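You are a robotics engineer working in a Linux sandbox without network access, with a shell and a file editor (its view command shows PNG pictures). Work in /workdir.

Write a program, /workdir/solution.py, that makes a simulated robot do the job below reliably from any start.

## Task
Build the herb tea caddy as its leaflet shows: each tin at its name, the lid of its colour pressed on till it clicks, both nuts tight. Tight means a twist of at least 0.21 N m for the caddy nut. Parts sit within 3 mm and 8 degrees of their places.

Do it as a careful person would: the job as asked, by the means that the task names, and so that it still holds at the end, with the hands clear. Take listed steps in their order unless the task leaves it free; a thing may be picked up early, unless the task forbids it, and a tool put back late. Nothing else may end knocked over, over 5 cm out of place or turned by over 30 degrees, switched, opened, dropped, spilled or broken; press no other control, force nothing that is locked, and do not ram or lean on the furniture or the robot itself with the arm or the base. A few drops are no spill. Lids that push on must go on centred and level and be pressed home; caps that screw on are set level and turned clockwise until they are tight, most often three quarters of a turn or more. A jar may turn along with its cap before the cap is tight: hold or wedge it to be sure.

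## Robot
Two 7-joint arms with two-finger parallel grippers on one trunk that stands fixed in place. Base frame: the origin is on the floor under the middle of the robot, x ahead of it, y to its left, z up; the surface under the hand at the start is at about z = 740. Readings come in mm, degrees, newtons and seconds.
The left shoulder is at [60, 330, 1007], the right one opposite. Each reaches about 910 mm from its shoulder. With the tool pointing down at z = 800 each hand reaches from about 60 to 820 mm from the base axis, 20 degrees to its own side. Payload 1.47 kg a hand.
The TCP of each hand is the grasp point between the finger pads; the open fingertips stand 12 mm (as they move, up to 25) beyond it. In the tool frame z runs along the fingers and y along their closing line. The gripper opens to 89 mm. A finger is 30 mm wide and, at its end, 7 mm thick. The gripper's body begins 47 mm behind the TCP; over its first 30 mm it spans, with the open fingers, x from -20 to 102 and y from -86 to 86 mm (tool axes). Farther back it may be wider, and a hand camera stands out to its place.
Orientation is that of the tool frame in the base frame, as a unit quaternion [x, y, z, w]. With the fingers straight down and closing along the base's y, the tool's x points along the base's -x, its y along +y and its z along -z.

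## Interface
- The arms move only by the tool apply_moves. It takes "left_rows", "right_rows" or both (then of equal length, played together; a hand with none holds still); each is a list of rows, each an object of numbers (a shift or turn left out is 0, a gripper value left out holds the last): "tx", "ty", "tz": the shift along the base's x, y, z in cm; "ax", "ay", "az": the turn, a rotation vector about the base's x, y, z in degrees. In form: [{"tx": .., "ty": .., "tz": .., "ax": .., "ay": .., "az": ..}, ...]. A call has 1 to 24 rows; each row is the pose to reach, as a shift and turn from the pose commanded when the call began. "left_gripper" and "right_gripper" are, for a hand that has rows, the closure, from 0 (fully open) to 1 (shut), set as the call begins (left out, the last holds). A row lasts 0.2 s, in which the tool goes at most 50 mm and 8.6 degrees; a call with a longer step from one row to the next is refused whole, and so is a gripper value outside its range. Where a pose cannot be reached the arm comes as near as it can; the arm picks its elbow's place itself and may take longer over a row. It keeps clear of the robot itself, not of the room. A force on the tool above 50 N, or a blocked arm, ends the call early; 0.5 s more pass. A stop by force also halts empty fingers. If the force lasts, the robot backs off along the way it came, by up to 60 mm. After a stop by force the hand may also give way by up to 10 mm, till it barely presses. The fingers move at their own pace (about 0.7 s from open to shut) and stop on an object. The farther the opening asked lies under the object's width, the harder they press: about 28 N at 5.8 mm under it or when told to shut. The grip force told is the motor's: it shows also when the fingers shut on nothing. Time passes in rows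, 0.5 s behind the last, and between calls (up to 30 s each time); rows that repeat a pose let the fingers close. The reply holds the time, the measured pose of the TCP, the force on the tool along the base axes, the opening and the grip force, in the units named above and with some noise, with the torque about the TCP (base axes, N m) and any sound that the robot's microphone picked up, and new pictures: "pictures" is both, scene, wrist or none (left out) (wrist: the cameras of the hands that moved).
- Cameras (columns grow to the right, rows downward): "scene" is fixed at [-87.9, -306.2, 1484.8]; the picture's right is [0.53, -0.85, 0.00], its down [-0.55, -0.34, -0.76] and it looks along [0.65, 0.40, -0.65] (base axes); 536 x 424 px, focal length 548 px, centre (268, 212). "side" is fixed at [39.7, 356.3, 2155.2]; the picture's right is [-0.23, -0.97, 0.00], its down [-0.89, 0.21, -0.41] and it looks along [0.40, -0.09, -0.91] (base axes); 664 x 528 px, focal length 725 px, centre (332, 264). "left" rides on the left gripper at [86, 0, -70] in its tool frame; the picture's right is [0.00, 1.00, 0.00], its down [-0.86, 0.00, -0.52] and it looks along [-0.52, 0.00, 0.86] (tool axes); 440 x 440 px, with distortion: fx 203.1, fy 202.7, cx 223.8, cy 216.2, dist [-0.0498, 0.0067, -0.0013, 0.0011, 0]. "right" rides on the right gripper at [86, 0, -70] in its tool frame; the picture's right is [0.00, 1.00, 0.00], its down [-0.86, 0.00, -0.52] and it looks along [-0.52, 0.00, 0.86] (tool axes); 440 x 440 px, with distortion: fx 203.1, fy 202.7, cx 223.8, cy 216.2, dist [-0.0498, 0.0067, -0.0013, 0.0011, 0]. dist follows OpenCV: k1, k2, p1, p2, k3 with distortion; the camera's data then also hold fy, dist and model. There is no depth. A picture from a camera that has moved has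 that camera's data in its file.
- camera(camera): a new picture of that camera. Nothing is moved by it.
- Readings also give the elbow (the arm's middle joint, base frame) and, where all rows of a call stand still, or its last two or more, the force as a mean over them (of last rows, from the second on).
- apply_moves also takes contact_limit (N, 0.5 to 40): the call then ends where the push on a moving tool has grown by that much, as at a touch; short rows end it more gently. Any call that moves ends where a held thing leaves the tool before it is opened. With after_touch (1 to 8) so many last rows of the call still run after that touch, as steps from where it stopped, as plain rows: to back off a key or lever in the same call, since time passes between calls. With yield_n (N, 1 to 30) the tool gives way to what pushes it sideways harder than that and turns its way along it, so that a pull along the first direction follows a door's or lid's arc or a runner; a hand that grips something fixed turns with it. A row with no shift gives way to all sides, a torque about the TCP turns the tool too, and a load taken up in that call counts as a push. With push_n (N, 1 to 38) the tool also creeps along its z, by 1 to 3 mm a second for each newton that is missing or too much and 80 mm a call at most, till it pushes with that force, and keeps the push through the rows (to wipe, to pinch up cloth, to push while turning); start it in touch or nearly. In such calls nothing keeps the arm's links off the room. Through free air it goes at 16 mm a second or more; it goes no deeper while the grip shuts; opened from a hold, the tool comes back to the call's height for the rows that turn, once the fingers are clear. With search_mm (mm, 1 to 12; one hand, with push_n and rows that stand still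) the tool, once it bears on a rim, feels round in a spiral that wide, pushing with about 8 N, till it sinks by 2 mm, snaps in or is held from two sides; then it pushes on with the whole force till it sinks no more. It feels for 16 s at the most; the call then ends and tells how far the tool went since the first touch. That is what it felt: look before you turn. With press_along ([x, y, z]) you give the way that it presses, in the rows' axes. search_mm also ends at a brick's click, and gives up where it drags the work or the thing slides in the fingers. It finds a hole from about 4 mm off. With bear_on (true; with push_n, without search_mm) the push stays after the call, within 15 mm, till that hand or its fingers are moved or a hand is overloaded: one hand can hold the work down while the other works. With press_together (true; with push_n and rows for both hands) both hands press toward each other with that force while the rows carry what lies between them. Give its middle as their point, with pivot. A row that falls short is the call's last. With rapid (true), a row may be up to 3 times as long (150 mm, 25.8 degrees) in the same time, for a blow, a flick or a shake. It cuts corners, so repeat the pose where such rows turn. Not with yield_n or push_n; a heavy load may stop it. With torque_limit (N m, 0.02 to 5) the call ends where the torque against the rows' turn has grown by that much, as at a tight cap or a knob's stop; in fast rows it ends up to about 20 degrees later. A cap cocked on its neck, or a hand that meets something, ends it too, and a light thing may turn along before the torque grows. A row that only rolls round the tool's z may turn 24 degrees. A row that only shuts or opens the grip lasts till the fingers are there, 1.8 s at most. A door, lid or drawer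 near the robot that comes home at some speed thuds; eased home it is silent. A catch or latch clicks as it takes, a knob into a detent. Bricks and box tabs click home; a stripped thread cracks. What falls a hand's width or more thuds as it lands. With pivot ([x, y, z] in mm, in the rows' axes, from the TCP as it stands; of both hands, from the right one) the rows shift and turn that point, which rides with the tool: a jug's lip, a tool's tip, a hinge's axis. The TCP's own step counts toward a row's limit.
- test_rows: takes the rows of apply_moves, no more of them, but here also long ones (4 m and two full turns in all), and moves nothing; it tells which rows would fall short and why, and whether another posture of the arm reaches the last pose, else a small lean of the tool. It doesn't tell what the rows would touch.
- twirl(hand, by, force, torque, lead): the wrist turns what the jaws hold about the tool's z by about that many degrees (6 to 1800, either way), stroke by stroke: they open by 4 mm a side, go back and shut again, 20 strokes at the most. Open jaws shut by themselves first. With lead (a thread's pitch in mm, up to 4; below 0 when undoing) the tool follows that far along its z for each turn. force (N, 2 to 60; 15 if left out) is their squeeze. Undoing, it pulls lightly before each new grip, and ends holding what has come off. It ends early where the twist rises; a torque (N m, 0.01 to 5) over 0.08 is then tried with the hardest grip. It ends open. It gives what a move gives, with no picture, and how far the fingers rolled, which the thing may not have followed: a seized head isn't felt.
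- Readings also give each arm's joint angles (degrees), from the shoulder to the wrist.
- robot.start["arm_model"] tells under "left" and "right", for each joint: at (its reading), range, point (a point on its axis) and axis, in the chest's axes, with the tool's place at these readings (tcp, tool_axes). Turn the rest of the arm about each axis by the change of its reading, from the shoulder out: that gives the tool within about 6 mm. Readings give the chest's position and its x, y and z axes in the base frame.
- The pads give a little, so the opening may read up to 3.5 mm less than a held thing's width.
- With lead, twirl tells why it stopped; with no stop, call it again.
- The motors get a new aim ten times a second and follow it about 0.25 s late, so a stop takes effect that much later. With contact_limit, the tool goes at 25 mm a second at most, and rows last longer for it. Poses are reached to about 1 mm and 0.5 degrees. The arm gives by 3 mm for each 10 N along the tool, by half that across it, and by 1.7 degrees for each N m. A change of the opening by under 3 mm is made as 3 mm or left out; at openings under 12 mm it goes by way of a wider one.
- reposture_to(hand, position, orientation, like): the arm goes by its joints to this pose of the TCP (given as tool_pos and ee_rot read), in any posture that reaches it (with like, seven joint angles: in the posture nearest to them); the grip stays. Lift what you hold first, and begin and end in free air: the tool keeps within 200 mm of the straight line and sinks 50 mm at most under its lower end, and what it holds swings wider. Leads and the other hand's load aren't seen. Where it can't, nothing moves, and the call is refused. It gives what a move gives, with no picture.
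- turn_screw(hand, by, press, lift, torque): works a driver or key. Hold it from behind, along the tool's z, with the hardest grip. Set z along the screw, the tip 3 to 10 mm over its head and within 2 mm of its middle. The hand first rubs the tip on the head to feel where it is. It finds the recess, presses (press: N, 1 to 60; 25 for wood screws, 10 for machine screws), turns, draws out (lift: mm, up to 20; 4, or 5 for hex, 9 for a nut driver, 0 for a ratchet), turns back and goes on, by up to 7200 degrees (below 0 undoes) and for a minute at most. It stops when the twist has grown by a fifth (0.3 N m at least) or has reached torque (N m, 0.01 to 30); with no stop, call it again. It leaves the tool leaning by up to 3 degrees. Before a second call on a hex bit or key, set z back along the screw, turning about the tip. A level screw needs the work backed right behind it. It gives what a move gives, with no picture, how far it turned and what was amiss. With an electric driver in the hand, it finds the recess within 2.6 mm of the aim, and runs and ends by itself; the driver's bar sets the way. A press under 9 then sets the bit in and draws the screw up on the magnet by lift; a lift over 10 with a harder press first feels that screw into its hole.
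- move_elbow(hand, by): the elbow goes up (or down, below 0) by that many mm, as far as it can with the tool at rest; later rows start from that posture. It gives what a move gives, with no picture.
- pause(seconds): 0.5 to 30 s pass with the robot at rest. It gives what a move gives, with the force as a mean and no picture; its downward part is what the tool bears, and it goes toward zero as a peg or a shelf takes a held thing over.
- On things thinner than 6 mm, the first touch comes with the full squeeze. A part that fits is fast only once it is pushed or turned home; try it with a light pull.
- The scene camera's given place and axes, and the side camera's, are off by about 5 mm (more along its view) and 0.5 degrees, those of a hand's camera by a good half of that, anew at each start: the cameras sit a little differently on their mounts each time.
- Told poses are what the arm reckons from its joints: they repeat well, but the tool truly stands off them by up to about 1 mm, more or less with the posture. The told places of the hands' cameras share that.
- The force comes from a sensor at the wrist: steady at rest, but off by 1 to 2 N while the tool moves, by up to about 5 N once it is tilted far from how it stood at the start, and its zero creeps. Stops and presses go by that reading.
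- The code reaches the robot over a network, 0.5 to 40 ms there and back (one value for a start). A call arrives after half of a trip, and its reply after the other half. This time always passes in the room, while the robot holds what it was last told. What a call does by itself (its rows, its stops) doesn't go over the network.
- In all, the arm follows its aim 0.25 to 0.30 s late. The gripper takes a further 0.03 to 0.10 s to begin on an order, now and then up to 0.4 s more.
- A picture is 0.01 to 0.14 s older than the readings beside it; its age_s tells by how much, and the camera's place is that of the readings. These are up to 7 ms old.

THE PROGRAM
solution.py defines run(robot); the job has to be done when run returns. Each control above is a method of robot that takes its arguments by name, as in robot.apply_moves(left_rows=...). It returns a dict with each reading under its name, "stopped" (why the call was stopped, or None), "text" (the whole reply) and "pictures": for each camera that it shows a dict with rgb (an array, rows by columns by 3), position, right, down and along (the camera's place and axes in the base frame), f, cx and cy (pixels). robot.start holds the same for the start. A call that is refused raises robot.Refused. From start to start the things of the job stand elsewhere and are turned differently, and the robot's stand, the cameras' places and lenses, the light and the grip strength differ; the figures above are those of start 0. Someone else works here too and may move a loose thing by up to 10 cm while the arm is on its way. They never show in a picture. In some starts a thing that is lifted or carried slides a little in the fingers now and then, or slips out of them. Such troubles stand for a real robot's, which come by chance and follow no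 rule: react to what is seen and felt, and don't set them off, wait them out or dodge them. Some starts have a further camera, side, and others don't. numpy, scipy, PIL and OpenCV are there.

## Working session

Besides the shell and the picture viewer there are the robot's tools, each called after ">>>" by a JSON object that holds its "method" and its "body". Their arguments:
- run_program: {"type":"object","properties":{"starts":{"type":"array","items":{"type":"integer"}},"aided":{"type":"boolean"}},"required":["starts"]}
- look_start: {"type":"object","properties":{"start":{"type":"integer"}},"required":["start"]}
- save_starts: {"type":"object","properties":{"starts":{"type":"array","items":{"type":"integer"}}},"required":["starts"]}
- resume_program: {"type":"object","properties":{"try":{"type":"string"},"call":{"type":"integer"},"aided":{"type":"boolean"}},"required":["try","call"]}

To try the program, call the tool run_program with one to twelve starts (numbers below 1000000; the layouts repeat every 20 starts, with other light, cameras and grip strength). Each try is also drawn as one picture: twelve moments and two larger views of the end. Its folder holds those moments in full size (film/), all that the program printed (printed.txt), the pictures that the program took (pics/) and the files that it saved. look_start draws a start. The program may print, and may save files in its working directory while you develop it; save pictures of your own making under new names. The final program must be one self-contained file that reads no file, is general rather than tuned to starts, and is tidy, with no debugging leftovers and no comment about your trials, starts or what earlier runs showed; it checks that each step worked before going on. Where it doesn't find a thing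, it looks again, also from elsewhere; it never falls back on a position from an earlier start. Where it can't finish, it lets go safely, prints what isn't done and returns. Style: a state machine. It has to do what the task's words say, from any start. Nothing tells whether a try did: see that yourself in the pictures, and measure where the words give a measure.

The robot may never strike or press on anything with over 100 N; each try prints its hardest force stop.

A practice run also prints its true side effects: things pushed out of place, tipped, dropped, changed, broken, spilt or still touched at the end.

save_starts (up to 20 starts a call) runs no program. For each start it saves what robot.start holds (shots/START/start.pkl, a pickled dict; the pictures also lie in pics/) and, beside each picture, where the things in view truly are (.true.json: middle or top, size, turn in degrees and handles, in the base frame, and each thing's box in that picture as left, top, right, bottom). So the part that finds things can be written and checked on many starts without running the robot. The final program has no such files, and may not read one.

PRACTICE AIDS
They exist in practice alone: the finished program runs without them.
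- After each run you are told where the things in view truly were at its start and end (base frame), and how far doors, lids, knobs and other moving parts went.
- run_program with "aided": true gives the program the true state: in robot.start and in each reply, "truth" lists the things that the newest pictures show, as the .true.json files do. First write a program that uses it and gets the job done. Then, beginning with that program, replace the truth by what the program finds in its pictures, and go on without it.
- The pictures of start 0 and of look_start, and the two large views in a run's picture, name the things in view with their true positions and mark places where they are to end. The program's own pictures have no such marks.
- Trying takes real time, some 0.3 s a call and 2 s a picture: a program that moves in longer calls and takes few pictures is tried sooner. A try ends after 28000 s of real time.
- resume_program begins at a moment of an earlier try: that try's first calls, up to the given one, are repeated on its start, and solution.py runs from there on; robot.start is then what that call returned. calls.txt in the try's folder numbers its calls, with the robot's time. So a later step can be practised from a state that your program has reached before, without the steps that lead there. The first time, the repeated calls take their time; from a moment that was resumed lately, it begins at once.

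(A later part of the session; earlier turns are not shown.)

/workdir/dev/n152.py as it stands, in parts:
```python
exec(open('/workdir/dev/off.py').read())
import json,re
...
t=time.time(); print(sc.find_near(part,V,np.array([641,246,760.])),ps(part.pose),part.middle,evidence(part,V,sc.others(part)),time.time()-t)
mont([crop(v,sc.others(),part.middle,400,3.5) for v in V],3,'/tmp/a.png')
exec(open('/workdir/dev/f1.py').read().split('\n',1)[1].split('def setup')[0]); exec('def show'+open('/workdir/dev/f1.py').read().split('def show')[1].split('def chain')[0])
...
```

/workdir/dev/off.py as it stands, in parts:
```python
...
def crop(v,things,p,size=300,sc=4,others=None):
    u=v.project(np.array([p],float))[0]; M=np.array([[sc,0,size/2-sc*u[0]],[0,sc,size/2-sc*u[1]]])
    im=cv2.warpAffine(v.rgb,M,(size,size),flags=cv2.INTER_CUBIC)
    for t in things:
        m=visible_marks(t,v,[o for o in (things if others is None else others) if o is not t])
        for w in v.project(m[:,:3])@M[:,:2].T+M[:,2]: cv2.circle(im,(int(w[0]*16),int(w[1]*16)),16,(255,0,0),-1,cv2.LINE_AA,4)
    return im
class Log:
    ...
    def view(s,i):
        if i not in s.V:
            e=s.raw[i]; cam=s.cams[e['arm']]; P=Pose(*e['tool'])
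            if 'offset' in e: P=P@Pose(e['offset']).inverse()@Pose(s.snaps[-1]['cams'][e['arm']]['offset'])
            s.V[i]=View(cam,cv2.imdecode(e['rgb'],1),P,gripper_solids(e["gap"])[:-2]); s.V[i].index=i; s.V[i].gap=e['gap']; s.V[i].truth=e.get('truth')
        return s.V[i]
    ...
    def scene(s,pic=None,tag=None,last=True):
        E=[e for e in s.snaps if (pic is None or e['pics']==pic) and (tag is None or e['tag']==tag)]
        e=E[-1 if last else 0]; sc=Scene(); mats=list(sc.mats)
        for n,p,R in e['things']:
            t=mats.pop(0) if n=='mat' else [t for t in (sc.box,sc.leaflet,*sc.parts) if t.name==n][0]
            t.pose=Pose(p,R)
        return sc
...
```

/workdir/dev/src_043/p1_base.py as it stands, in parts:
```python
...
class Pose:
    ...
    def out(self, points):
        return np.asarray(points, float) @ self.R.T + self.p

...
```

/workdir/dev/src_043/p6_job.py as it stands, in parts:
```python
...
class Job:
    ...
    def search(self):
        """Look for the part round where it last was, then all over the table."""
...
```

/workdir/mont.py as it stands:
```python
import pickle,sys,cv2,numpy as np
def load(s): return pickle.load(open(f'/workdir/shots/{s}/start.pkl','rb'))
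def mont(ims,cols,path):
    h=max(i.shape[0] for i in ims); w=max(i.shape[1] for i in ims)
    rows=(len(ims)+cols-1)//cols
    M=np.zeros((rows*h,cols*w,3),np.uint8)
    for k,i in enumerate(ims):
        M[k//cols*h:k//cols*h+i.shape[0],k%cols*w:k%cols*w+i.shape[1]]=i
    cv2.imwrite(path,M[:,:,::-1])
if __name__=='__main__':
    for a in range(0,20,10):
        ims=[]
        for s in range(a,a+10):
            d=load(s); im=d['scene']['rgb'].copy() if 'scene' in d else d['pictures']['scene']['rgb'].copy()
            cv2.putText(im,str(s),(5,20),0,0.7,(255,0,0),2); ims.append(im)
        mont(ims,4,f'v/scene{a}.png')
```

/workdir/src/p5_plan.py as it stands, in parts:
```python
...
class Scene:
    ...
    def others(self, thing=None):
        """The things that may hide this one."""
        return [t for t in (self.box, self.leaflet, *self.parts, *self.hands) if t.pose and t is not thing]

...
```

>>> {"method": "run_program", "body": {"starts": [200,201,203,204,207,215,216,217], "aided": true}}

```text
start 200: the program ran to its end; ended at 1610 s after 889 calls; force stops 0; side effects: none; picture: runs/044_start200/film.png
truly, at the start (base frame, mm): herb caddy box middle [554.0, 237.0, 774.0], turned 18.0 degrees; long divider middle [547.0, 523.0, 767.0], turned -89.0 degrees; cross divider middle [626.0, 596.0, 767.0], turned -89.0 degrees; cross divider middle [628.0, 452.0, 767.0], turned -89.0 degrees; chamomile tin middle [705.0, -182.0, 779.0], turned -90.0 degrees; mint tin middle [769.0, -91.0, 774.0], turned 3.0 degrees; horchata tin middle [695.0, -31.0, 779.0], turned 87.0 degrees; aniseed tin middle [620.0, -254.0, 770.0], turned -97.0 degrees; guayusa tin middle [623.0, -100.0, 779.0], turned -90.0 degrees; verbena tin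 middle [608.0, 13.0, 779.0], turned 14.0 degrees; caddy handle middle [751.0, 571.0, 786.0], turned -114.0 degrees; yellow tin lid middle [471.0, -243.0, 753.0], turned -107.0 degrees; green tin lid middle [465.0, -100.0, 756.0], turned -90.0 degrees; pink tin lid middle [465.0, -18.0, 756.0], turned -90.0 degrees; blue tin lid middle [543.0, -182.0, 756.0], turned -90.0 degrees; purple tin lid middle [543.0, -100.0, 756.0], turned -90.0 degrees
truly, at the end (base frame, mm): herb caddy box middle [554.0, 237.0, 774.0], turned 18.0 degrees; long divider middle [554.0, 238.0, 770.0], turned -162.0 degrees; cross divider middle [583.0, 247.0, 770.0], turned -72.0 degrees; cross divider middle [526.0, 228.0, 770.0], turned 108.0 degrees; chamomile tin middle [490.0, 247.0, 782.0], turned -12.0 degrees; mint tin middle [546.0, 267.0, 782.0], turned -151.0 degrees; horchata tin middle [599.0, 286.0, 782.0], turned 90.0 degrees; aniseed tin middle [157.0, -163.0, 69.0], turned -28.0 degrees; guayusa tin middle [567.0, 209.0, 782.0], turned 105.0 degrees; verbena tin middle [623.0, 230.0, 782.0], turned -28.0 degrees; caddy handle middle [576.0, -50.0, 762.0], turned 150.0 degrees; yellow tin lid middle [490.0, 247.0, 811.0], turned -107.0 degrees; green tin lid middle [502.0, 188.0, 774.0], turned -112.0 degrees; pink tin lid middle [599.0, 286.0, 811.0], turned -117.0 degrees; blue tin lid middle [543.0, -182.0, 756.0], turned -90.0 degrees; purple tin lid middle [567.0, 209.0, 811.0], turned 33.0 degrees
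                                                                                                                                                                                                                                                                                                                                                                                                                                                                                                                                                                                                                                                                                                                                                                                                                                                                                                                                                                                                                                                                                        
J [174.   76.9 149.3 163.3  91.1 100.6 175.4] rss 479 MB
SUMMARY calls 889 pics 200 clock 1610 cpu 196 searches 16; skipped ['blue tin', 'green lid', 'handle']; miss ['cross divider/near', 'cross divider/near', 'green tin/near', 'purple tin/near', 'blue tin/near', 'blue tin/near', 'blue tin/near', 'green lid/near', 'green lid/near', 'green lid/near', 'green lid/near', 'yellow lid/near', 'purple lid/near', 'handle/near']; not done []; troubles ['DROP', 'first cross divider/carry: dropped', 'DROP', 'second cross divider/carry: dropped', 'DROP', 'green tin/carry: dropped', 'DROP', 'purple tin/carry: dropped', 'DROP', 'blue tin/carry: dropped', 'blue tin/locate: there is no way to take it', 'blue tin/locate: there is no way to take it', 'blue tin/locate: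 there is no way to take it', 'blue tin/search: apply_moves was refused: row 1 steps farther than a row can; nothing m', 'DROP', 'green lid/carry: dropped', 'green lid/locate: there is no way to take it', 'green lid/locate: there is no way to take it', 'green lid/locate: there is no way to take it', 'green lid/locate: there is no way to take it', 'DROP', 'yellow lid/carry: dropped', 'DROP', 'orange lid/carry: dropped', 'DROP', 'purple lid/carry: dropped', 'DROP', 'handle/carry: dropped', 'handle/locate: it is not where it was', 'handle/pick: the fingers met something on the way down', 'handle/pick: the fingers met something on the way down', 'handle/locate: it is not where it was']

start 201: the program ran to its end; ended at 1549 s after 828 calls; force stops 0; side effects: none; picture: runs/044_start201/film.png
truly, at the start (base frame, mm): herb caddy box middle [559.0, 239.0, 774.0], turned -166.0 degrees; long divider middle [537.0, 510.0, 767.0], turned -88.0 degrees; cross divider middle [615.0, 585.0, 767.0], turned -88.0 degrees; cross divider middle [620.0, 441.0, 767.0], turned -88.0 degrees; chamomile tin middle [730.0, -195.0, 779.0], turned -49.0 degrees; mint tin middle [783.0, -93.0, 770.0], turned 167.0 degrees; horchata tin middle [688.0, -40.0, 779.0], turned -163.0 degrees; aniseed tin middle [642.0, -215.0, 779.0], turned -60.0 degrees; guayusa tin middle [623.0, -100.0, 779.0], turned -90.0 degrees; verbena tin middle [623.0, -18.0, 779.0], turned -90.0 degrees; caddy handle middle [702.0, 517.0, 790.0], turned -88.0 degrees; yellow tin lid middle [465.0, -243.0, 753.0], turned -74.0 degrees; green tin lid middle [465.0, -100.0, 756.0], turned -90.0 degrees; pink tin lid middle [465.0, -18.0, 756.0], turned -90.0 degrees; blue tin lid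 middle [544.0, -257.0, 747.0], turned 5.0 degrees; purple tin lid middle [543.0, -100.0, 756.0], turned -90.0 degrees
truly, at the end (base frame, mm): herb caddy box middle [559.0, 239.0, 774.0], turned -166.0 degrees; long divider middle [559.0, 239.0, 770.0], turned -166.0 degrees; cross divider middle [530.0, 232.0, 770.0], turned 104.0 degrees; cross divider middle [589.0, 246.0, 770.0], turned 104.0 degrees; chamomile tin middle [596.0, 70.0, 763.0], turned 173.0 degrees; mint tin middle [563.0, 213.0, 782.0], turned 113.0 degrees; horchata tin middle [532.0, 50.0, 763.0], turned -95.0 degrees; aniseed tin middle [612.0, 283.0, 782.0], turned -87.0 degrees; guayusa tin middle [555.0, 269.0, 782.0], turned 173.0 degrees; verbena tin middle [497.0, 254.0, 782.0], turned -158.0 degrees; caddy handle middle [593.0, -130.0, 762.0], turned -150.0 degrees; yellow tin lid middle [465.0, -243.0, 753.0], turned -75.0 degrees; green tin lid middle [563.0, 213.0, 811.0], turned -137.0 degrees; pink tin lid middle [465.0, -18.0, 756.0], turned -90.0 degrees; blue tin lid middle [612.0, 283.0, 811.0], turned -19.0 degrees; purple tin lid middle [555.0, 269.0, 811.0], turned 45.0 degrees
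                                                                                                                                                                                                                                                                                                                                                                                                                                                                                                                                                                                                                                                                                                                                                                                                                                                                                                                                                                                                                                                                                                                                                                                                                                                                                                                                                                                                      
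J [151.7  69.7 133.4 161.7 166.2  92.6 162.9] rss 424 MB
SUMMARY calls 828 pics 182 clock 1549 cpu 214 searches 7; skipped ['pink tin', 'yellow tin', 'handle']; miss ['pink tin/near', 'yellow tin/near', 'orange tin/near', 'purple tin/near', 'blue tin/near', 'handle/near']; not done []; troubles ['DROP', 'pink tin/carry: dropped', 'pink tin/pick: the fingers met something on the way down', 'pink tin/pick: the fingers met something on the way down', 'pink tin/pick: the fingers met something on the way down', 'pink tin/pick: the fingers met something on the way down', 'DROP', 'yellow tin/carry: dropped', 'yellow tin/locate: it is not where it was', 'yellow tin/locate: it is not where it was', 'yellow tin/locate: it is not where it was', 'yellow tin/locate: it is not where it was', 'DROP', 'orange tin/carry: dropped', 'DROP', 'purple tin/carry: dropped', 'DROP', 'blue tin/carry: dropped', 'DROP', 'orange lid/carry: dropped', 'DROP', 'handle/carry: dropped', 'handle/locate: it is not where it was', 'handle/locate: it is not where it was', 'handle/locate: it is not where it was', 'handle/pick: the fingers met something on the way down']

start 203: the program ran to its end; ended at 1459 s after 832 calls; force stops 0; side effects: none; picture: runs/044_start203/film.png
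truly, at the start (base frame, mm): herb caddy box middle [557.0, 243.0, 774.0], turned 169.0 degrees; long divider middle [530.0, 509.0, 767.0], turned -91.0 degrees; cross divider middle [611.0, 580.0, 767.0], turned -91.0 degrees; cross divider middle [609.0, 436.0, 767.0], turned -91.0 degrees; chamomile tin middle [767.0, -189.0, 774.0], turned -6.0 degrees; mint tin middle [762.0, -96.0, 775.0], turned -127.0 degrees; horchata tin middle [728.0, 16.0, 779.0], turned 92.0 degrees; aniseed tin middle [623.0, -160.0, 779.0], turned 176.0 degrees; guayusa tin middle [623.0, -100.0, 779.0], turned -90.0 degrees; verbena tin middle [623.0, -18.0, 779.0], turned -90.0 degrees; caddy handle middle [722.0, 578.0, 781.0], turned 114.0 degrees; yellow tin lid middle [410.0, -222.0, 752.0], turned 58.0 degrees; green tin lid middle [465.0, -131.0, 756.0], turned 22.0 degrees; pink tin lid middle [465.0, -18.0, 756.0], turned -90.0 degrees; blue tin lid middle [546.0, -226.0, 756.0], turned 155.0 degrees; purple tin lid middle [543.0, -100.0, 756.0], turned -90.0 degrees
truly, at the end (base frame, mm): herb caddy box middle [557.0, 243.0, 774.0], turned 169.0 degrees; long divider middle [526.0, 357.0, 750.0], turned 176.0 degrees; cross divider middle [528.0, 250.0, 770.0], turned -101.0 degrees; cross divider middle [587.0, 238.0, 770.0], turned 79.0 degrees; chamomile tin middle [612.0, 202.0, 782.0], turned 56.0 degrees; mint tin middle [-45.0, 227.0, 69.0], turned 87.0 degrees; horchata tin middle [494.0, 226.0, 782.0], turned 52.0 degrees; aniseed tin middle [625.0, 263.0, 782.0], turned -92.0 degrees; guayusa tin middle [563.0, 273.0, 782.0], turned -41.0 degrees; verbena tin middle [506.0, 283.0, 782.0], turned 118.0 degrees; caddy handle middle [558.0, 243.0, 831.0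], turned -11.0 degrees; yellow tin lid middle [612.0, 202.0, 811.0], turned -13.0 degrees; green tin lid middle [465.0, -131.0, 756.0], turned 22.0 degrees; pink tin lid middle [494.0, 226.0, 811.0], turned -49.0 degrees; blue tin lid middle [625.0, 263.0, 811.0], turned 31.0 degrees; purple tin lid middle [563.0, 273.0, 811.0], turned 59.0 degrees
                                                                                                                                                                                                                                                                                                                                                                                                                                                                                                                                                                                                                                                                                                                                                                                                                                                                                                                                                                                                                                                                                                                                                                                                                                                                 
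J [174.9  87.3 149.8 167.6  92.4 103.8 175.4] rss 463 MB
SUMMARY calls 832 pics 192 clock 1459 cpu 187 searches 16; skipped ['long divider', 'green tin']; miss ['long divider/near', 'long divider/near', 'long divider/near', 'long divider/near', 'cross divider/near', 'pink tin/near', 'green tin/near', 'green tin/near', 'orange tin/near', 'pink lid/near', 'purple lid/near', 'blue lid/near', 'handle/near']; not done []; troubles ['DROP', 'long divider/carry: dropped', 'long divider/locate: there is no way to take it', 'long divider/locate: there is no way to take it', 'long divider/locate: there is no way to take it', 'long divider/locate: there is no way to take it', 'DROP', 'second cross divider/carry: dropped', 'DROP', 'pink tin/carry: dropped', 'green tin/locate: it is not where it was', 'DROP', 'green tin/carry: dropped', 'green tin/locate: there is no way to take it', 'green tin/search: apply_moves was refused: row 1 steps farther than a row can; nothing m', 'green tin/search: apply_moves was refused: row 1 steps farther than a row can; nothing m', 'DROP', 'orange tin/carry: dropped', 'DROP', 'pink lid/carry: dropped', 'DROP', 'orange lid/carry: dropped', 'DROP', 'purple lid/carry: dropped', 'DROP', 'blue lid/carry: dropped', 'DROP', 'handle/carry: dropped']

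start 204: the program ran to its end; ended at 1739 s after 954 calls; force stops 0; side effects: none; picture: runs/044_start204/film.png
truly, at the start (base frame, mm): herb caddy box middle [553.0, 211.0, 774.0], turned 171.0 degrees; long divider middle [539.0, 565.0, 767.0], turned -92.0 degrees; cross divider middle [621.0, 634.0, 767.0], turned -92.0 degrees; cross divider middle [617.0, 490.0, 767.0], turned -92.0 degrees; chamomile tin middle [705.0, -132.0, 779.0], turned -90.0 degrees; mint tin middle [779.0, -68.0, 770.0], turned -38.0 degrees; horchata tin middle [705.0, 32.0, 779.0], turned -90.0 degrees; aniseed tin middle [623.0, -132.0, 779.0], turned -90.0 degrees; guayusa tin middle [623.0, -50.0, 779.0], turned -90.0 degrees; verbena tin middle [627.0, 55.0, 779.0], turned 92.0 degrees; caddy handle middle [714.0, 624.0, 786.0], turned -75.0 degrees; yellow tin lid middle [421.0, -200.0, 751.0], turned -127.0 degrees; green tin lid middle [465.0, -50.0, 756.0], turned -90.0 degrees; pink tin lid middle [465.0, 32.0, 756.0], turned -90.0 degrees; blue tin lid middle [545.0, -165.0, 756.0], turned -143.0 degrees; purple tin lid middle [545.0, -75.0, 756.0], turned -24.0 degrees
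truly, at the end (base frame, mm): herb caddy box middle [553.0, 211.0, 774.0], turned 171.0 degrees; long divider middle [553.0, 211.0, 770.0], turned 171.0 degrees; cross divider middle [523.0, 215.0, 770.0], turned 81.0 degrees; cross divider middle [583.0, 206.0, 770.0], turned 81.0 degrees; chamomile tin middle [608.0, 172.0, 782.0], turned -68.0 degrees; mint tin middle [548.0, 181.0, 782.0], turned 23.0 degrees; horchata tin middle [491.0, 191.0, 782.0], turned -22.0 degrees; aniseed tin middle [617.0, 232.0, 782.0], turned -99.0 degrees; guayusa tin middle [558.0, 240.0, 782.0], turned -113.0 degrees; verbena tin middle [498.0, 249.0, 782.0], turned 36.0 degrees; caddy handle middle [554.0, 211.0, 831.0], turned -9.0 degrees; yellow tin lid middle [608.0, 172.0, 811.0], turned -94.0 degrees; green tin lid middle [548.0, 181.0, 811.0], turned 175.0 degrees; pink tin lid middle [491.0, 191.0, 811.0], turned -52.0 degrees; blue tin lid middle [617.0, 232.0, 811.0], turned -108.0 degrees; purple tin lid middle [558.0, 240.0, 811.0], turned 72.0 degrees
                                                                                                                                                                                                                                                                                                                                                                                                                                                                                                                                                                                                                                                                                                                                                                                                                                                                                                                                                                                                                                                                                                                                                                                                                                                                                                                                                                              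                                                                                                          
J [174.1  83.6 149.3 175.2  80.  100.1 176. ] rss 433 MB
SUMMARY calls 954 pics 216 clock 1739 cpu 328 searches 13; skipped None; miss ['long divider/near', 'cross divider/near', 'green tin/near', 'orange tin/near', 'orange tin/near', 'green lid/near', 'yellow lid/near', 'purple lid/near', 'handle/near']; not done []; troubles ['DROP', 'long divider/carry: dropped', 'DROP', 'first cross divider/carry: dropped', 'first cross divider/pick: the fingers met something on the way down', 'first cross divider/pick: the fingers met something on the way down', 'first cross divider/pick: the fingers met something on the way down', 'DROP', 'green tin/carry: dropped', 'orange tin/locate: it is not where it was', 'DROP', 'orange tin/carry: dropped', 'DROP', 'green lid/carry: dropped', 'DROP', 'yellow lid/carry: dropped', 'DROP', 'orange lid/carry: dropped', 'orange lid/locate: it is not where it was', 'orange lid/locate: there is no way to take it', 'orange lid/locate: it does not show clearly', 'DROP', 'purple lid/carry: dropped', 'DROP', 'handle/carry: dropped']

start 207: the program ran to its end; ended at 1427 s after 812 calls; force stops 0; side effects: caddy handle on the floor; caddy tin3 on the floor; picture: runs/044_start207/film.png
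truly, at the start (base frame, mm): herb caddy box middle [623.0, 293.0, 774.0], turned -89.0 degrees; long divider middle [586.0, 608.0, 767.0], turned -92.0 degrees; cross divider middle [669.0, 677.0, 767.0], turned -92.0 degrees; cross divider middle [663.0, 533.0, 767.0], turned -92.0 degrees; chamomile tin middle [757.0, -92.0, 779.0], turned 96.0 degrees; mint tin middle [818.0, 4.0, 770.0], turned 64.0 degrees; horchata tin middle [775.0, 100.0, 779.0], turned -81.0 degrees; aniseed tin middle [673.0, -82.0, 779.0], turned -90.0 degrees; guayusa tin middle [673.0, 0.0, 779.0], turned -90.0 degrees; verbena tin middle [695.0, 80.0, 779.0], turned 166.0 degrees; caddy handle middle [716.0, 630.0, 790.0], turned 94.0 degrees; yellow tin lid middle [509.0, -71.0, 756.0], turned 160.0 degrees; green tin lid middle [515.0, 0.0, 756.0], turned -90.0 degrees; pink tin lid middle [515.0, 82.0, 756.0], turned -90.0 degrees; blue tin lid middle [551.0, -164.0, 747.0], turned 97.0 degrees; purple tin lid middle [593.0, 0.0, 756.0], turned -90.0 degrees
truly, at the end (base frame, mm): herb caddy box middle [623.0, 293.0, 774.0], turned -89.0 degrees; long divider middle [623.0, 293.0, 770.0], turned 91.0 degrees; cross divider middle [623.0, 323.0, 770.0], turned -179.0 degrees; cross divider middle [624.0, 263.0, 770.0], turned -179.0 degrees; chamomile tin middle [654.0, 355.0, 782.0], turned 58.0 degrees; mint tin middle [656.0, 291.0, 782.0], turned -154.0 degrees; horchata tin middle [653.0, 234.0, 782.0], turned -80.0 degrees; aniseed tin middle [101.0, 464.0, 23.0], turned 114.0 degrees; guayusa tin middle [593.0, 292.0, 782.0], turned 122.0 degrees; verbena tin middle [597.0, 235.0, 782.0], turned -100.0 degrees; caddy handle middle [480.0, 848.0, 13.0], turned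 52.0 degrees; yellow tin lid middle [654.0, 355.0, 811.0], turned 67.0 degrees; green tin lid middle [656.0, 291.0, 811.0], turned -135.0 degrees; pink tin lid middle [653.0, 234.0, 811.0], turned -119.0 degrees; blue tin lid middle [551.0, -164.0, 747.0], turned 97.0 degrees; purple tin lid middle [593.0, 292.0, 811.0], turned -91.0 degrees
                                                                                                                                                                                                                                                                                                                                                                                                                                                                                                                                                                                                                                                                                                                                                                                                                                                                                                                                                                                                                                                                                                                                                                                                                                                                                                         
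J [115.3  76.9 161.1 169.2 162.7  99.5 113.1] rss 459 MB
SUMMARY calls 812 pics 184 clock 1427 cpu 202 searches 18; skipped ['blue tin', 'handle']; miss ['long divider/near', 'cross divider/near', 'pink tin/near', 'green tin/near', 'yellow tin/near', 'orange tin/near', 'purple tin/near', 'blue tin/near', 'yellow lid/near', 'purple lid/near', 'handle/near', 'handle/near', 'handle/near', 'handle/near']; not done []; troubles ['DROP', 'long divider/carry: dropped', 'DROP', 'second cross divider/carry: dropped', 'DROP', 'pink tin/carry: dropped', 'DROP', 'green tin/carry: dropped', 'DROP', 'yellow tin/carry: dropped', 'DROP', 'orange tin/carry: dropped', 'DROP', 'purple tin/carry: dropped', 'DROP', 'blue tin/carry: dropped', 'blue tin/locate: there is no way to take it', 'blue tin/search: the left arm fell short', 'blue tin/search: the left arm fell short', 'blue tin/search: the left arm fell short', 'DROP', 'yellow lid/carry: dropped', 'DROP', 'orange lid/carry: dropped', 'DROP', 'purple lid/carry: dropped', 'handle/locate: it is not where it was', 'handle/locate: there is no way to take it', 'handle/locate: there is no way to take it', 'handle/locate: there is no way to take it', 'handle/locate: there is no way to take it']

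start 215: the program ran to its end; ended at 1933 s after 1057 calls; force stops 0; side effects: none; picture: runs/044_start215/film.png
truly, at the start (base frame, mm): herb caddy box middle [559.0, 102.0, 774.0], turned 74.0 degrees; long divider middle [540.0, 410.0, 767.0], turned -90.0 degrees; cross divider middle [620.0, 482.0, 767.0], turned -90.0 degrees; cross divider middle [620.0, 338.0, 767.0], turned -90.0 degrees; chamomile tin middle [704.0, -280.0, 779.0], turned -90.0 degrees; mint tin middle [704.0, -198.0, 779.0], turned -90.0 degrees; horchata tin middle [703.0, -116.0, 779.0], turned -90.0 degrees; aniseed tin middle [622.0, -281.0, 779.0], turned -90.0 degrees; guayusa tin middle [622.0, -199.0, 779.0], turned -90.0 degrees; verbena tin middle [621.0, -117.0, 779.0], turned -90.0 degrees; caddy handle middle [715.0, 514.0, 786.0], turned -109.0 degrees; yellow tin lid middle [448.0, -347.0, 752.0], turned 61.0 degrees; green tin lid middle [464.0, -199.0, 756.0], turned -90.0 degrees; pink tin lid middle [464.0, -117.0, 756.0], turned -90.0 degrees; blue tin lid middle [552.0, -355.0, 747.0], turned 111.0 degrees; purple tin lid middle [542.0, -199.0, 756.0], turned -90.0 degrees
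truly, at the end (base frame, mm): herb caddy box middle [559.0, 102.0, 774.0], turned 74.0 degrees; long divider middle [559.0, 102.0, 770.0], turned 74.0 degrees; cross divider middle [567.0, 131.0, 770.0], turned -16.0 degrees; cross divider middle [551.0, 73.0, 770.0], turned 164.0 degrees; chamomile tin middle [515.0, 51.0, 782.0], turned -114.0 degrees; mint tin middle [532.0, 108.0, 782.0], turned -175.0 degrees; horchata tin middle [545.0, 170.0, 782.0], turned 107.0 degrees; aniseed tin middle [572.0, 34.0, 782.0], turned 15.0 degrees; guayusa tin middle [589.0, 94.0, 782.0], turned -21.0 degrees; verbena tin middle [605.0, 153.0, 782.0], turned -97.0 degrees; caddy handle middle [560.0, 103.0, 831.0], turned -106.0 degrees; yellow tin lid middle [515.0, 51.0, 811.0], turned -59.0 degrees; green tin lid middle [532.0, 108.0, 811.0], turned -130.0 degrees; pink tin lid middle [545.0, 170.0, 811.0], turned -106.0 degrees; blue tin lid middle [572.0, 34.0, 811.0], turned -109.0 degrees; purple tin lid middle [617.0, -41.0, 747.0], turned 121.0 degrees
                                                                                                                                                                                                                                                                                                                                                                                                                                                                                                                                                                                                                                                                                                                                                                                                                                                                                                                                                                                                                                                                                                                                                                                                                                                                                                                                            
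J [174.2 109.4 149.3 172.9 175.3  95.4 174.8] rss 487 MB
SUMMARY calls 1057 pics 243 clock 1933 cpu 198 searches 17; skipped ['purple lid']; miss ['cross divider/near', 'pink tin/near', 'green tin/near', 'orange tin/near', 'purple tin/near', 'purple tin/near', 'pink lid/near', 'pink lid/near', 'pink lid/near', 'green lid/near', 'purple lid/near', 'purple lid/near', 'purple lid/near', 'purple lid/near', 'blue lid/near', 'handle/near']; not done []; troubles ['DROP', 'first cross divider/carry: dropped', 'DROP', 'pink tin/carry: dropped', 'DROP', 'green tin/carry: dropped', 'DROP', 'orange tin/carry: dropped', 'purple tin/aim: the purple tin left the fingers', 'DROP', 'purple tin/carry: dropped', 'DROP', 'pink lid/carry: dropped', 'pink lid/locate: there is no way to take it', 'pink lid/locate: there is no way to take it', 'DROP', 'green lid/carry: dropped', 'DROP', 'orange lid/carry: dropped', 'DROP', 'purple lid/carry: dropped', 'purple lid/locate: there is no way to take it', 'purple lid/locate: there is no way to take it', 'purple lid/locate: there is no way to take it', 'purple lid/locate: there is no way to take it', 'DROP', 'blue lid/carry: dropped', 'DROP', 'handle/carry: dropped']

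start 216: the program ran to its end; ended at 1571 s after 910 calls; force stops 0; side effects: none; picture: runs/044_start216/film.png
truly, at the start (base frame, mm): herb caddy box middle [628.0, 204.0, 774.0], turned -91.0 degrees; long divider middle [591.0, 512.0, 767.0], turned -89.0 degrees; cross divider middle [669.0, 586.0, 767.0], turned -89.0 degrees; cross divider middle [672.0, 442.0, 767.0], turned -89.0 degrees; chamomile tin middle [778.0, -198.0, 779.0], turned -95.0 degrees; mint tin middle [816.0, -101.0, 774.0], turned 24.0 degrees; horchata tin middle [745.0, -19.0, 779.0], turned -164.0 degrees; aniseed tin middle [673.0, -182.0, 779.0], turned -90.0 degrees; guayusa tin middle [673.0, -100.0, 779.0], turned -90.0 degrees; verbena tin middle [673.0, -18.0, 779.0], turned -90.0 degrees; caddy handle middle [628.0, 563.0, 786.0], turned 92.0 degrees; yellow tin lid middle [505.0, -225.0, 756.0], turned -171.0 degrees; green tin lid middle [515.0, -100.0, 756.0], turned -90.0 degrees; pink tin lid middle [515.0, -18.0, 756.0], turned -90.0 degrees; blue tin lid middle [584.0, -257.0, 747.0], turned 80.0 degrees; purple tin lid middle [593.0, -100.0, 756.0], turned -90.0 degrees
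truly, at the end (base frame, mm): herb caddy box middle [628.0, 204.0, 774.0], turned -91.0 degrees; long divider middle [628.0, 203.0, 770.0], turned 89.0 degrees; cross divider middle [629.0, 233.0, 770.0], turned 179.0 degrees; cross divider middle [627.0, 174.0, 770.0], turned 179.0 degrees; chamomile tin middle [658.0, 262.0, 782.0], turned 143.0 degrees; mint tin middle [658.0, 201.0, 782.0], turned 119.0 degrees; horchata tin middle [657.0, 143.0, 782.0], turned -151.0 degrees; aniseed tin middle [599.0, 264.0, 782.0], turned 23.0 degrees; guayusa tin middle [598.0, 204.0, 782.0], turned 158.0 degrees; verbena tin middle [596.0, 144.0, 782.0], turned -62.0 degrees; caddy handle middle [628.0, 203.0, 831.0], turned -91.0 degrees; yellow tin lid middle [658.0, 262.0, 811.0], turned -127.0 degrees; green tin lid middle [658.0, 201.0, 811.0], turned -137.0 degrees; pink tin lid middle [657.0, 143.0, 811.0], turned -92.0 degrees; blue tin lid middle [599.0, 264.0, 811.0], turned 122.0 degrees; purple tin lid middle [598.0, 204.0, 811.0], turned -91.0 degrees
                                                                                                                                                                                                                                                                                                                                                                                                                                                                                                                                                                                                                                                                                                                                                                                                                                                                                                                                                                                                                                                                                                                                                                                                                                                                                                                                                                         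                                                                                                                                                                                                                                                                                                                                                                                                                                                                                     
J [174.1  77.3 169.1 162.1 172.2  93.8 174.9] rss 431 MB
SUMMARY calls 910 pics 203 clock 1571 cpu 178 searches 9; skipped None; miss ['long divider/near', 'long divider/near', 'cross divider/near', 'cross divider/near', 'green tin/near', 'purple tin/near', 'blue tin/near', 'blue lid/near', 'handle/near']; not done []; troubles ['DROP', 'long divider/carry: dropped', 'long divider/lift: the long divider left the fingers', 'DROP', 'first cross divider/carry: dropped', 'DROP', 'second cross divider/carry: dropped', 'green tin/lift: the green tin left the fingers', 'DROP', 'purple tin/carry: dropped', 'DROP', 'blue tin/carry: dropped', 'DROP', 'blue lid/carry: dropped', 'DROP', 'handle/carry: dropped']

start 217: the program ran to its end; ended at 1532 s after 855 calls; force stops 0; side effects: none; picture: runs/044_start217/film.png
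truly, at the start (base frame, mm): herb caddy box middle [521.0, 200.0, 774.0], turned -124.0 degrees; long divider middle [540.0, 510.0, 767.0], turned -90.0 degrees; cross divider middle [620.0, 582.0, 767.0], turned -90.0 degrees; cross divider middle [620.0, 438.0, 767.0], turned -90.0 degrees; chamomile tin middle [736.0, -187.0, 779.0], turned -25.0 degrees; mint tin middle [730.0, -77.0, 779.0], turned -99.0 degrees; horchata tin middle [713.0, 13.0, 779.0], turned 156.0 degrees; aniseed tin middle [633.0, -169.0, 779.0], turned 46.0 degrees; guayusa tin middle [610.0, -83.0, 779.0], turned 165.0 degrees; verbena tin middle [623.0, -18.0, 779.0], turned -90.0 degrees; caddy handle middle [697.0, 593.0, 786.0], turned 73.0 degrees; yellow tin lid middle [423.0, -256.0, 747.0], turned -5.0 degrees; green tin lid middle [465.0, -100.0, 756.0], turned -90.0 degrees; pink tin lid middle [471.0, -6.0, 756.0], turned 110.0 degrees; blue tin lid middle [538.0, -241.0, 753.0], turned -18.0 degrees; purple tin lid middle [543.0, -100.0, 756.0], turned -90.0 degrees
truly, at the end (base frame, mm): herb caddy box middle [521.0, 200.0, 774.0], turned -124.0 degrees; long divider middle [521.0, 200.0, 770.0], turned -124.0 degrees; cross divider middle [535.0, 361.0, 750.0], turned 179.0 degrees; cross divider middle [538.0, 225.0, 771.0], turned 146.0 degrees; chamomile tin middle [582.0, 234.0, 782.0], turned 109.0 degrees; mint tin middle [550.0, 184.0, 782.0], turned -150.0 degrees; horchata tin middle [514.0, 130.0, 782.0], turned 159.0 degrees; aniseed tin middle [531.0, 267.0, 782.0], turned 3.0 degrees; guayusa tin middle [497.0, 217.0, 782.0], turned -144.0 degrees; verbena tin middle [459.0, 166.0, 782.0], turned 14.0 degrees; caddy handle middle [521.0, 200.0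, 831.0], turned -124.0 degrees; yellow tin lid middle [582.0, 234.0, 811.0], turned -176.0 degrees; green tin lid middle [544.0, 202.0, 809.0], turned -158.0 degrees; pink tin lid middle [514.0, 130.0, 811.0], turned 109.0 degrees; blue tin lid middle [531.0, 267.0, 811.0], turned 68.0 degrees; purple tin lid middle [507.0, 172.0, 813.0], turned -139.0 degrees
                                                                                                                                                                                                                                                                                                                                                                                                                                                                                                                                                                                                                                                                                                                                                                                                                                                                                                   
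J [172.5  66.9 148.3 161.4 106.2  95.4 175.1] rss 515 MB
SUMMARY calls 855 pics 204 clock 1532 cpu 210 searches 19; skipped ['first cross divider', 'green lid', 'purple lid']; miss ['cross divider/near', 'cross divider/near', 'cross divider/near', 'cross divider/near', 'pink tin/near', 'green tin/near', 'yellow tin/near', 'orange tin/near', 'blue tin/near', 'green lid/near', 'green lid/near', 'green lid/near', 'green lid/near', 'purple lid/near', 'purple lid/near', 'purple lid/near', 'purple lid/near', 'handle/near', 'handle/near']; not done []; troubles ['DROP', 'first cross divider/carry: dropped', 'first cross divider/locate: there is no way to take it', 'first cross divider/locate: there is no way to take it', 'first cross divider/locate: there is no way to take it', 'first cross divider/locate: there is no way to take it', 'DROP', 'pink tin/carry: dropped', 'DROP', 'green tin/carry: dropped', 'DROP', 'yellow tin/carry: dropped', 'DROP', 'orange tin/carry: dropped', 'DROP', 'blue tin/carry: dropped', 'DROP', 'green lid/carry: dropped', 'green lid/locate: there is no way to take it', 'green lid/locate: there is no way to take it', 'green lid/locate: there is no way to take it', 'green lid/locate: there is no way to take it', 'DROP', 'purple lid/carry: dropped', 'purple lid/locate: there is no way to take it', 'purple lid/locate: there is no way to take it', 'purple lid/locate: there is no way to take it', 'purple lid/locate: there is no way to take it', 'DROP', 'handle/carry: dropped', 'handle/pick: it is not between the fingers', 'handle/insert: it does not go in', 'handle/insert: it does not go in']
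```

```bash
cd /workdir && cat > dev/ls44.py <<'E'
import glob,re,sys
for f in sorted(glob.glob(f'runs/{sys.argv[1]}*/printed.txt')):
    L=open(f).read().split('\n'); out=[]; cur=None
    for i,l in enumerate(L):
        m=re.search(r'DROPPING (.*?) \[(\S+) (\S+) ([^|]+)',l)
        if m: cur=dict(name=m.group(1),at=m.groups()[1:],near=None,tr=[],pic=None); out.append(cur)
        if not cur: continue
        m=re.search(r'SEARCH.*pic (\d+)',l)
        if m and not cur['pic']: cur['pic']=int(m.group(1))
        m=re.search(r'NEAR true .* at box (\[.*\]) tilt (\d+) yaw \S+ (\w+)',l)
        if m and not cur['near']: cur['near']=re.sub(r' +',' ',m.group(1))+' t'+m.group(2)+(' MISS' if m.group(3)!='found' and len(sys.argv)>2 else ''); cur['or']=(L[i+1].split(']')[-1] if 'oracle' in L[i+1] else L[i-1].strip()[-42:])
        m=re.search(r'!!TROUBLE (.*)',l)
        if m and 'dropped' not in l: cur['tr'].append(m.group(1)[:14])
        m=re.search(r'  (CHOOSE|FINISH|GIVE_UP): (.*?)  ',l)
        if m and m.group(1)=='GIVE_UP': cur['tr'].append('GIVEUP'); cur=None
    for c in out: print(f.split('/')[1][-3:],c['pic'],c['name'].replace(' cross divider','X'),c['near'],c.get('or',''),'|'.join(c['tr'][:2]+c['tr'][2:][-1:]))
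E
python dev/ls44.py 044
```

```text
200 20 firstX [22.2 -9.6 3.3] t90  e0.82 c0.85 
200 37 secondX [ -6.7 98.9 -11.7] t100  e0.93 c0.92 
200 63 green tin [-3.7 25.3 9.3] t49  e0.73 c0.72 
200 91 purple tin [ -6.2 -33.1 9.3] t43  e0.68 c0.76 
200 109 blue tin [-503.7 -255.9 -720.7] t90  e0.22 c0.00 there is no wa|there is no wa|GIVEUP
200 125 green lid [-67.6 -30.3 -14.7] t126  e0.74 c0.67 there is no wa|there is no wa|GIVEUP
200 144 yellow lid [ -62.7 -155.4 -42.7] t180  e0.85 c0.93 
200 158 orange lid None  
200 168 purple lid [ 14.6 -36.6 23.3] t38  e0.84 c0.77 
200 182 handle [-16.4 178.2 -28.7] t97  e0.70 c0.78 it is not wher|the fingers me|GIVEUP
201 28 pink tin [-148.5 251.7 -25.7] t88  e0.69 c0.94 the fingers me|the fingers me|GIVEUP
201 54 yellow tin [-59.9 27.5 -7.7] t0  e0.75 c0.36 it is not wher|it is not wher|GIVEUP
201 71 orange tin [ 58.3 -31.8 10.3] t55  e0.56 c0.76 
201 86 purple tin [-101.3 204.4 -26.7] t90  e0.54 c0.72 
201 109 blue tin [-57. -27.7 -7.7] t0  e0.68 c0.34 
201 138 orange lid None  
201 164 handle [ 9.3 144.4 -36.7] t95  e0.63 c0.86 it is not wher|it is not wher|GIVEUP
203 16 long divider [ 52. -108.7 -39.7] t73  e0.87 c0.88 there is no wa|there is no wa|GIVEUP
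203 42 secondX [-14.4 12.5 -12.7] t94  e0.85 c0.86 
203 60 pink tin [62.1 21.9 10.3] t52  e0.75 c0.77 it is not wher
203 84 green tin [ 587.2 129.4 -720.7] t90  e0.36 c0.41 there is no wa|apply_moves wa|GIVEUP
203 98 orange tin [ 60.9 -23.3 10.3] t57  e0.67 c0.81 
203 126 pink lid [-27.8 113.6 -42.7] t0  e0.87 c1.00 
203 140 orange lid None  
203 149 purple lid [ 4.1 150.4 -42.7] t180  e0.76 c0.91 
203 162 blue lid [-49.9 -30.3 23.3] t34  e0.84 c0.86 
203 176 handle [ -26. -111.2 -23.7] t85  e0.57 c0.85 
204 16 long divider [6.4 0.7 0.3] t13  e0.95 c0.79 
204 26 firstX [16.4 15.6 3.3] t90  e0.81 c0.69 the fingers me|the fingers me|the fingers me
204 61 green tin [-204.6 -114.2 -26.7] t90  e0.77 c0.88 it is not wher
204 87 orange tin [-100.2 201.8 -17.7] t90  e0.59 c0.78 
204 117 green lid [139.2 127.9 -42.7] t0  e0.93 c0.89 
204 127 yellow lid [-71.6 15. 20.3] t58  e0.93 c0.96 
204 141 orange lid None  it is not wher|there is no wa|it does not sh
204 171 purple lid [-13.9 -43.8 20.3] t38  e0.85 c0.86 
204 203 handle [ 4.1 96.5 -10.7] t143  e0.79 c0.88 
207 16 long divider [ 5.1 -0.6 0.3] t13  e0.88 c0.83 
207 34 secondX [-29.6 1.7 1.3] t18  e0.90 c0.82 
207 48 pink tin [ 35.2 -162.4 -26.7] t90  e0.74 c0.88 
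207 66 green tin [-57.2 24.5 9.3] t47  e0.65 c0.79 
207 84 yellow tin [-52.5 23.1 12.3] t50  e0.70 c0.80 
207 98 orange tin [ 51.6 -36.7 12.3] t50  e0.72 c0.73 
207 112 purple tin [ -4.1 -30.8 9.3] t46  e0.70 c0.77 
207 126 blue tin [-179.9 -518.5 -766.7] t90  e0.43 c0.35 there is no wa|the left arm f|GIVEUP
207 139 yellow lid [ 87.7 -18.3 19.3] t32  e0.95 c0.93 
207 153 orange lid None  
207 163 purple lid [ 24.4 -33.3 32.3] t9  e0.91 c0.79 it is not wher|there is no wa|GIVEUP
215 20 firstX [18.4 5.7 3.3] t90  e0.81 c0.82 
215 42 pink tin [ 4.2 29.5 9.3] t130  e0.85 c0.62 
215 60 green tin [-59.2 26.5 9.3] t128  e0.81 c0.61 
215 83 orange tin [ 63.2 -32.8 10.3] t51  e0.66 c0.76 the purple tin
215 110 purple tin [ -90.3 -276.5 -26.7] t90  e0.66 c0.77 
215 137 pink lid [ 20.7 82.1 -24.7] t91  e0.92 c0.96 there is no wa|there is no wa
215 169 green lid [-22.6 35.8 29.3] t0  e0.87 c0.82 
215 188 orange lid None  
215 203 purple lid [-106. -92.6 -26.7] t127  e0.76 c0.96 there is no wa|there is no wa|GIVEUP
215 222 blue lid [-60.7 -27.9 22.3] t0  e0.85 c0.81 
215 231 handle [ -2.5 -168.4 -32.7] t101  e0.71 c0.83 
216 16 long divider [ -6.2 18.4 -13.7] t90  e0.79 c0.83 the long divid
216 38 firstX [-38.2 -12.6 4.3] t87  e0.79 c0.82 
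216 59 secondX [-67. 20.7 18.3] t1  e0.91 c0.74 the green tin 
216 106 purple tin [-173.3 -131.8 -17.7] t90  e0.68 c0.63 
216 124 blue tin [-66.9 -23.1 14.3] t62  e0.61 c0.88 
216 165 blue lid [-18.8 -28.3 33.3] t11  e0.90 c0.85 
216 186 handle [ 3.4 164.4 -36.7] t95  e0.72 c0.76 
217 20 firstX [-128.9 -75. -40.7] t100  e0.88 c0.86 there is no wa|there is no wa|GIVEUP
217 42 pink tin [56.7 65.1 30.3] t0  e0.82 c0.72 
217 55 green tin [-66.7 -22.1 11.3] t127  e0.74 c0.72 
217 72 yellow tin [ 25.7 220.7 -22.7] t102  e0.66 c0.85 
217 90 orange tin [ 44.3 -33.5 9.3] t46  e0.76 c0.75 
217 114 blue tin [-97. -11.4 23.3] t90  e0.65 c0.85 
217 132 green lid [-13.5 16.8 19.3] t63  e0.72 c0.76 there is no wa|there is no wa|GIVEUP
217 154 purple lid [31.6 4.9 33.3] t118  e0.83 c0.57 there is no wa|there is no wa|GIVEUP
217 177 handle [ -47.3 -163.3 -34.7] t81  e0.55 c0.85 it is not betw|it does not go|it does not go
```

```bash
cd /workdir && export OMP_NUM_THREADS=1 OPENBLAS_NUM_THREADS=1 && cat > dev/show2.py <<'E'
# show2.py RUN start:pic ... : the three search views after that pic with the pose at the end of the search
exec(open('/workdir/dev/off.py').read())
import os
ims=[]; S=int(os.environ.get('S',250)); Z=float(os.environ.get('Z',2.2)); LL={}
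for a in sys.argv[2:]:
    s,i=a.split(':'); i=int(i); L=LL.setdefault(s,None) or Log(sys.argv[1]+'_start'+s); LL[s]=L
    e=[e for e in L.snaps if e['tag']=='search' and e['pics']>i][0]; sc=L.scene(pic=e['pics'],tag='search',last=False)
    t=[p for p in sc.parts if p.name==e['part']][0]
    for k in (1,2,3):
        im=crop(L.view(i+k),[t],t.middle,S,Z*(0.6 if t.shape.radius>80 else 1),others=sc.others(t)); cv2.putText(im,a,(4,16),0,0.5,(255,255,0),2); ims.append(im)
mont(ims,6,'/tmp/a.png')
E
python dev/show2.py 044 203:16 217:20 215:137 215:203 217:132 217:154 204:141 204:26 201:28 201:54
```

```text
(no output)
```

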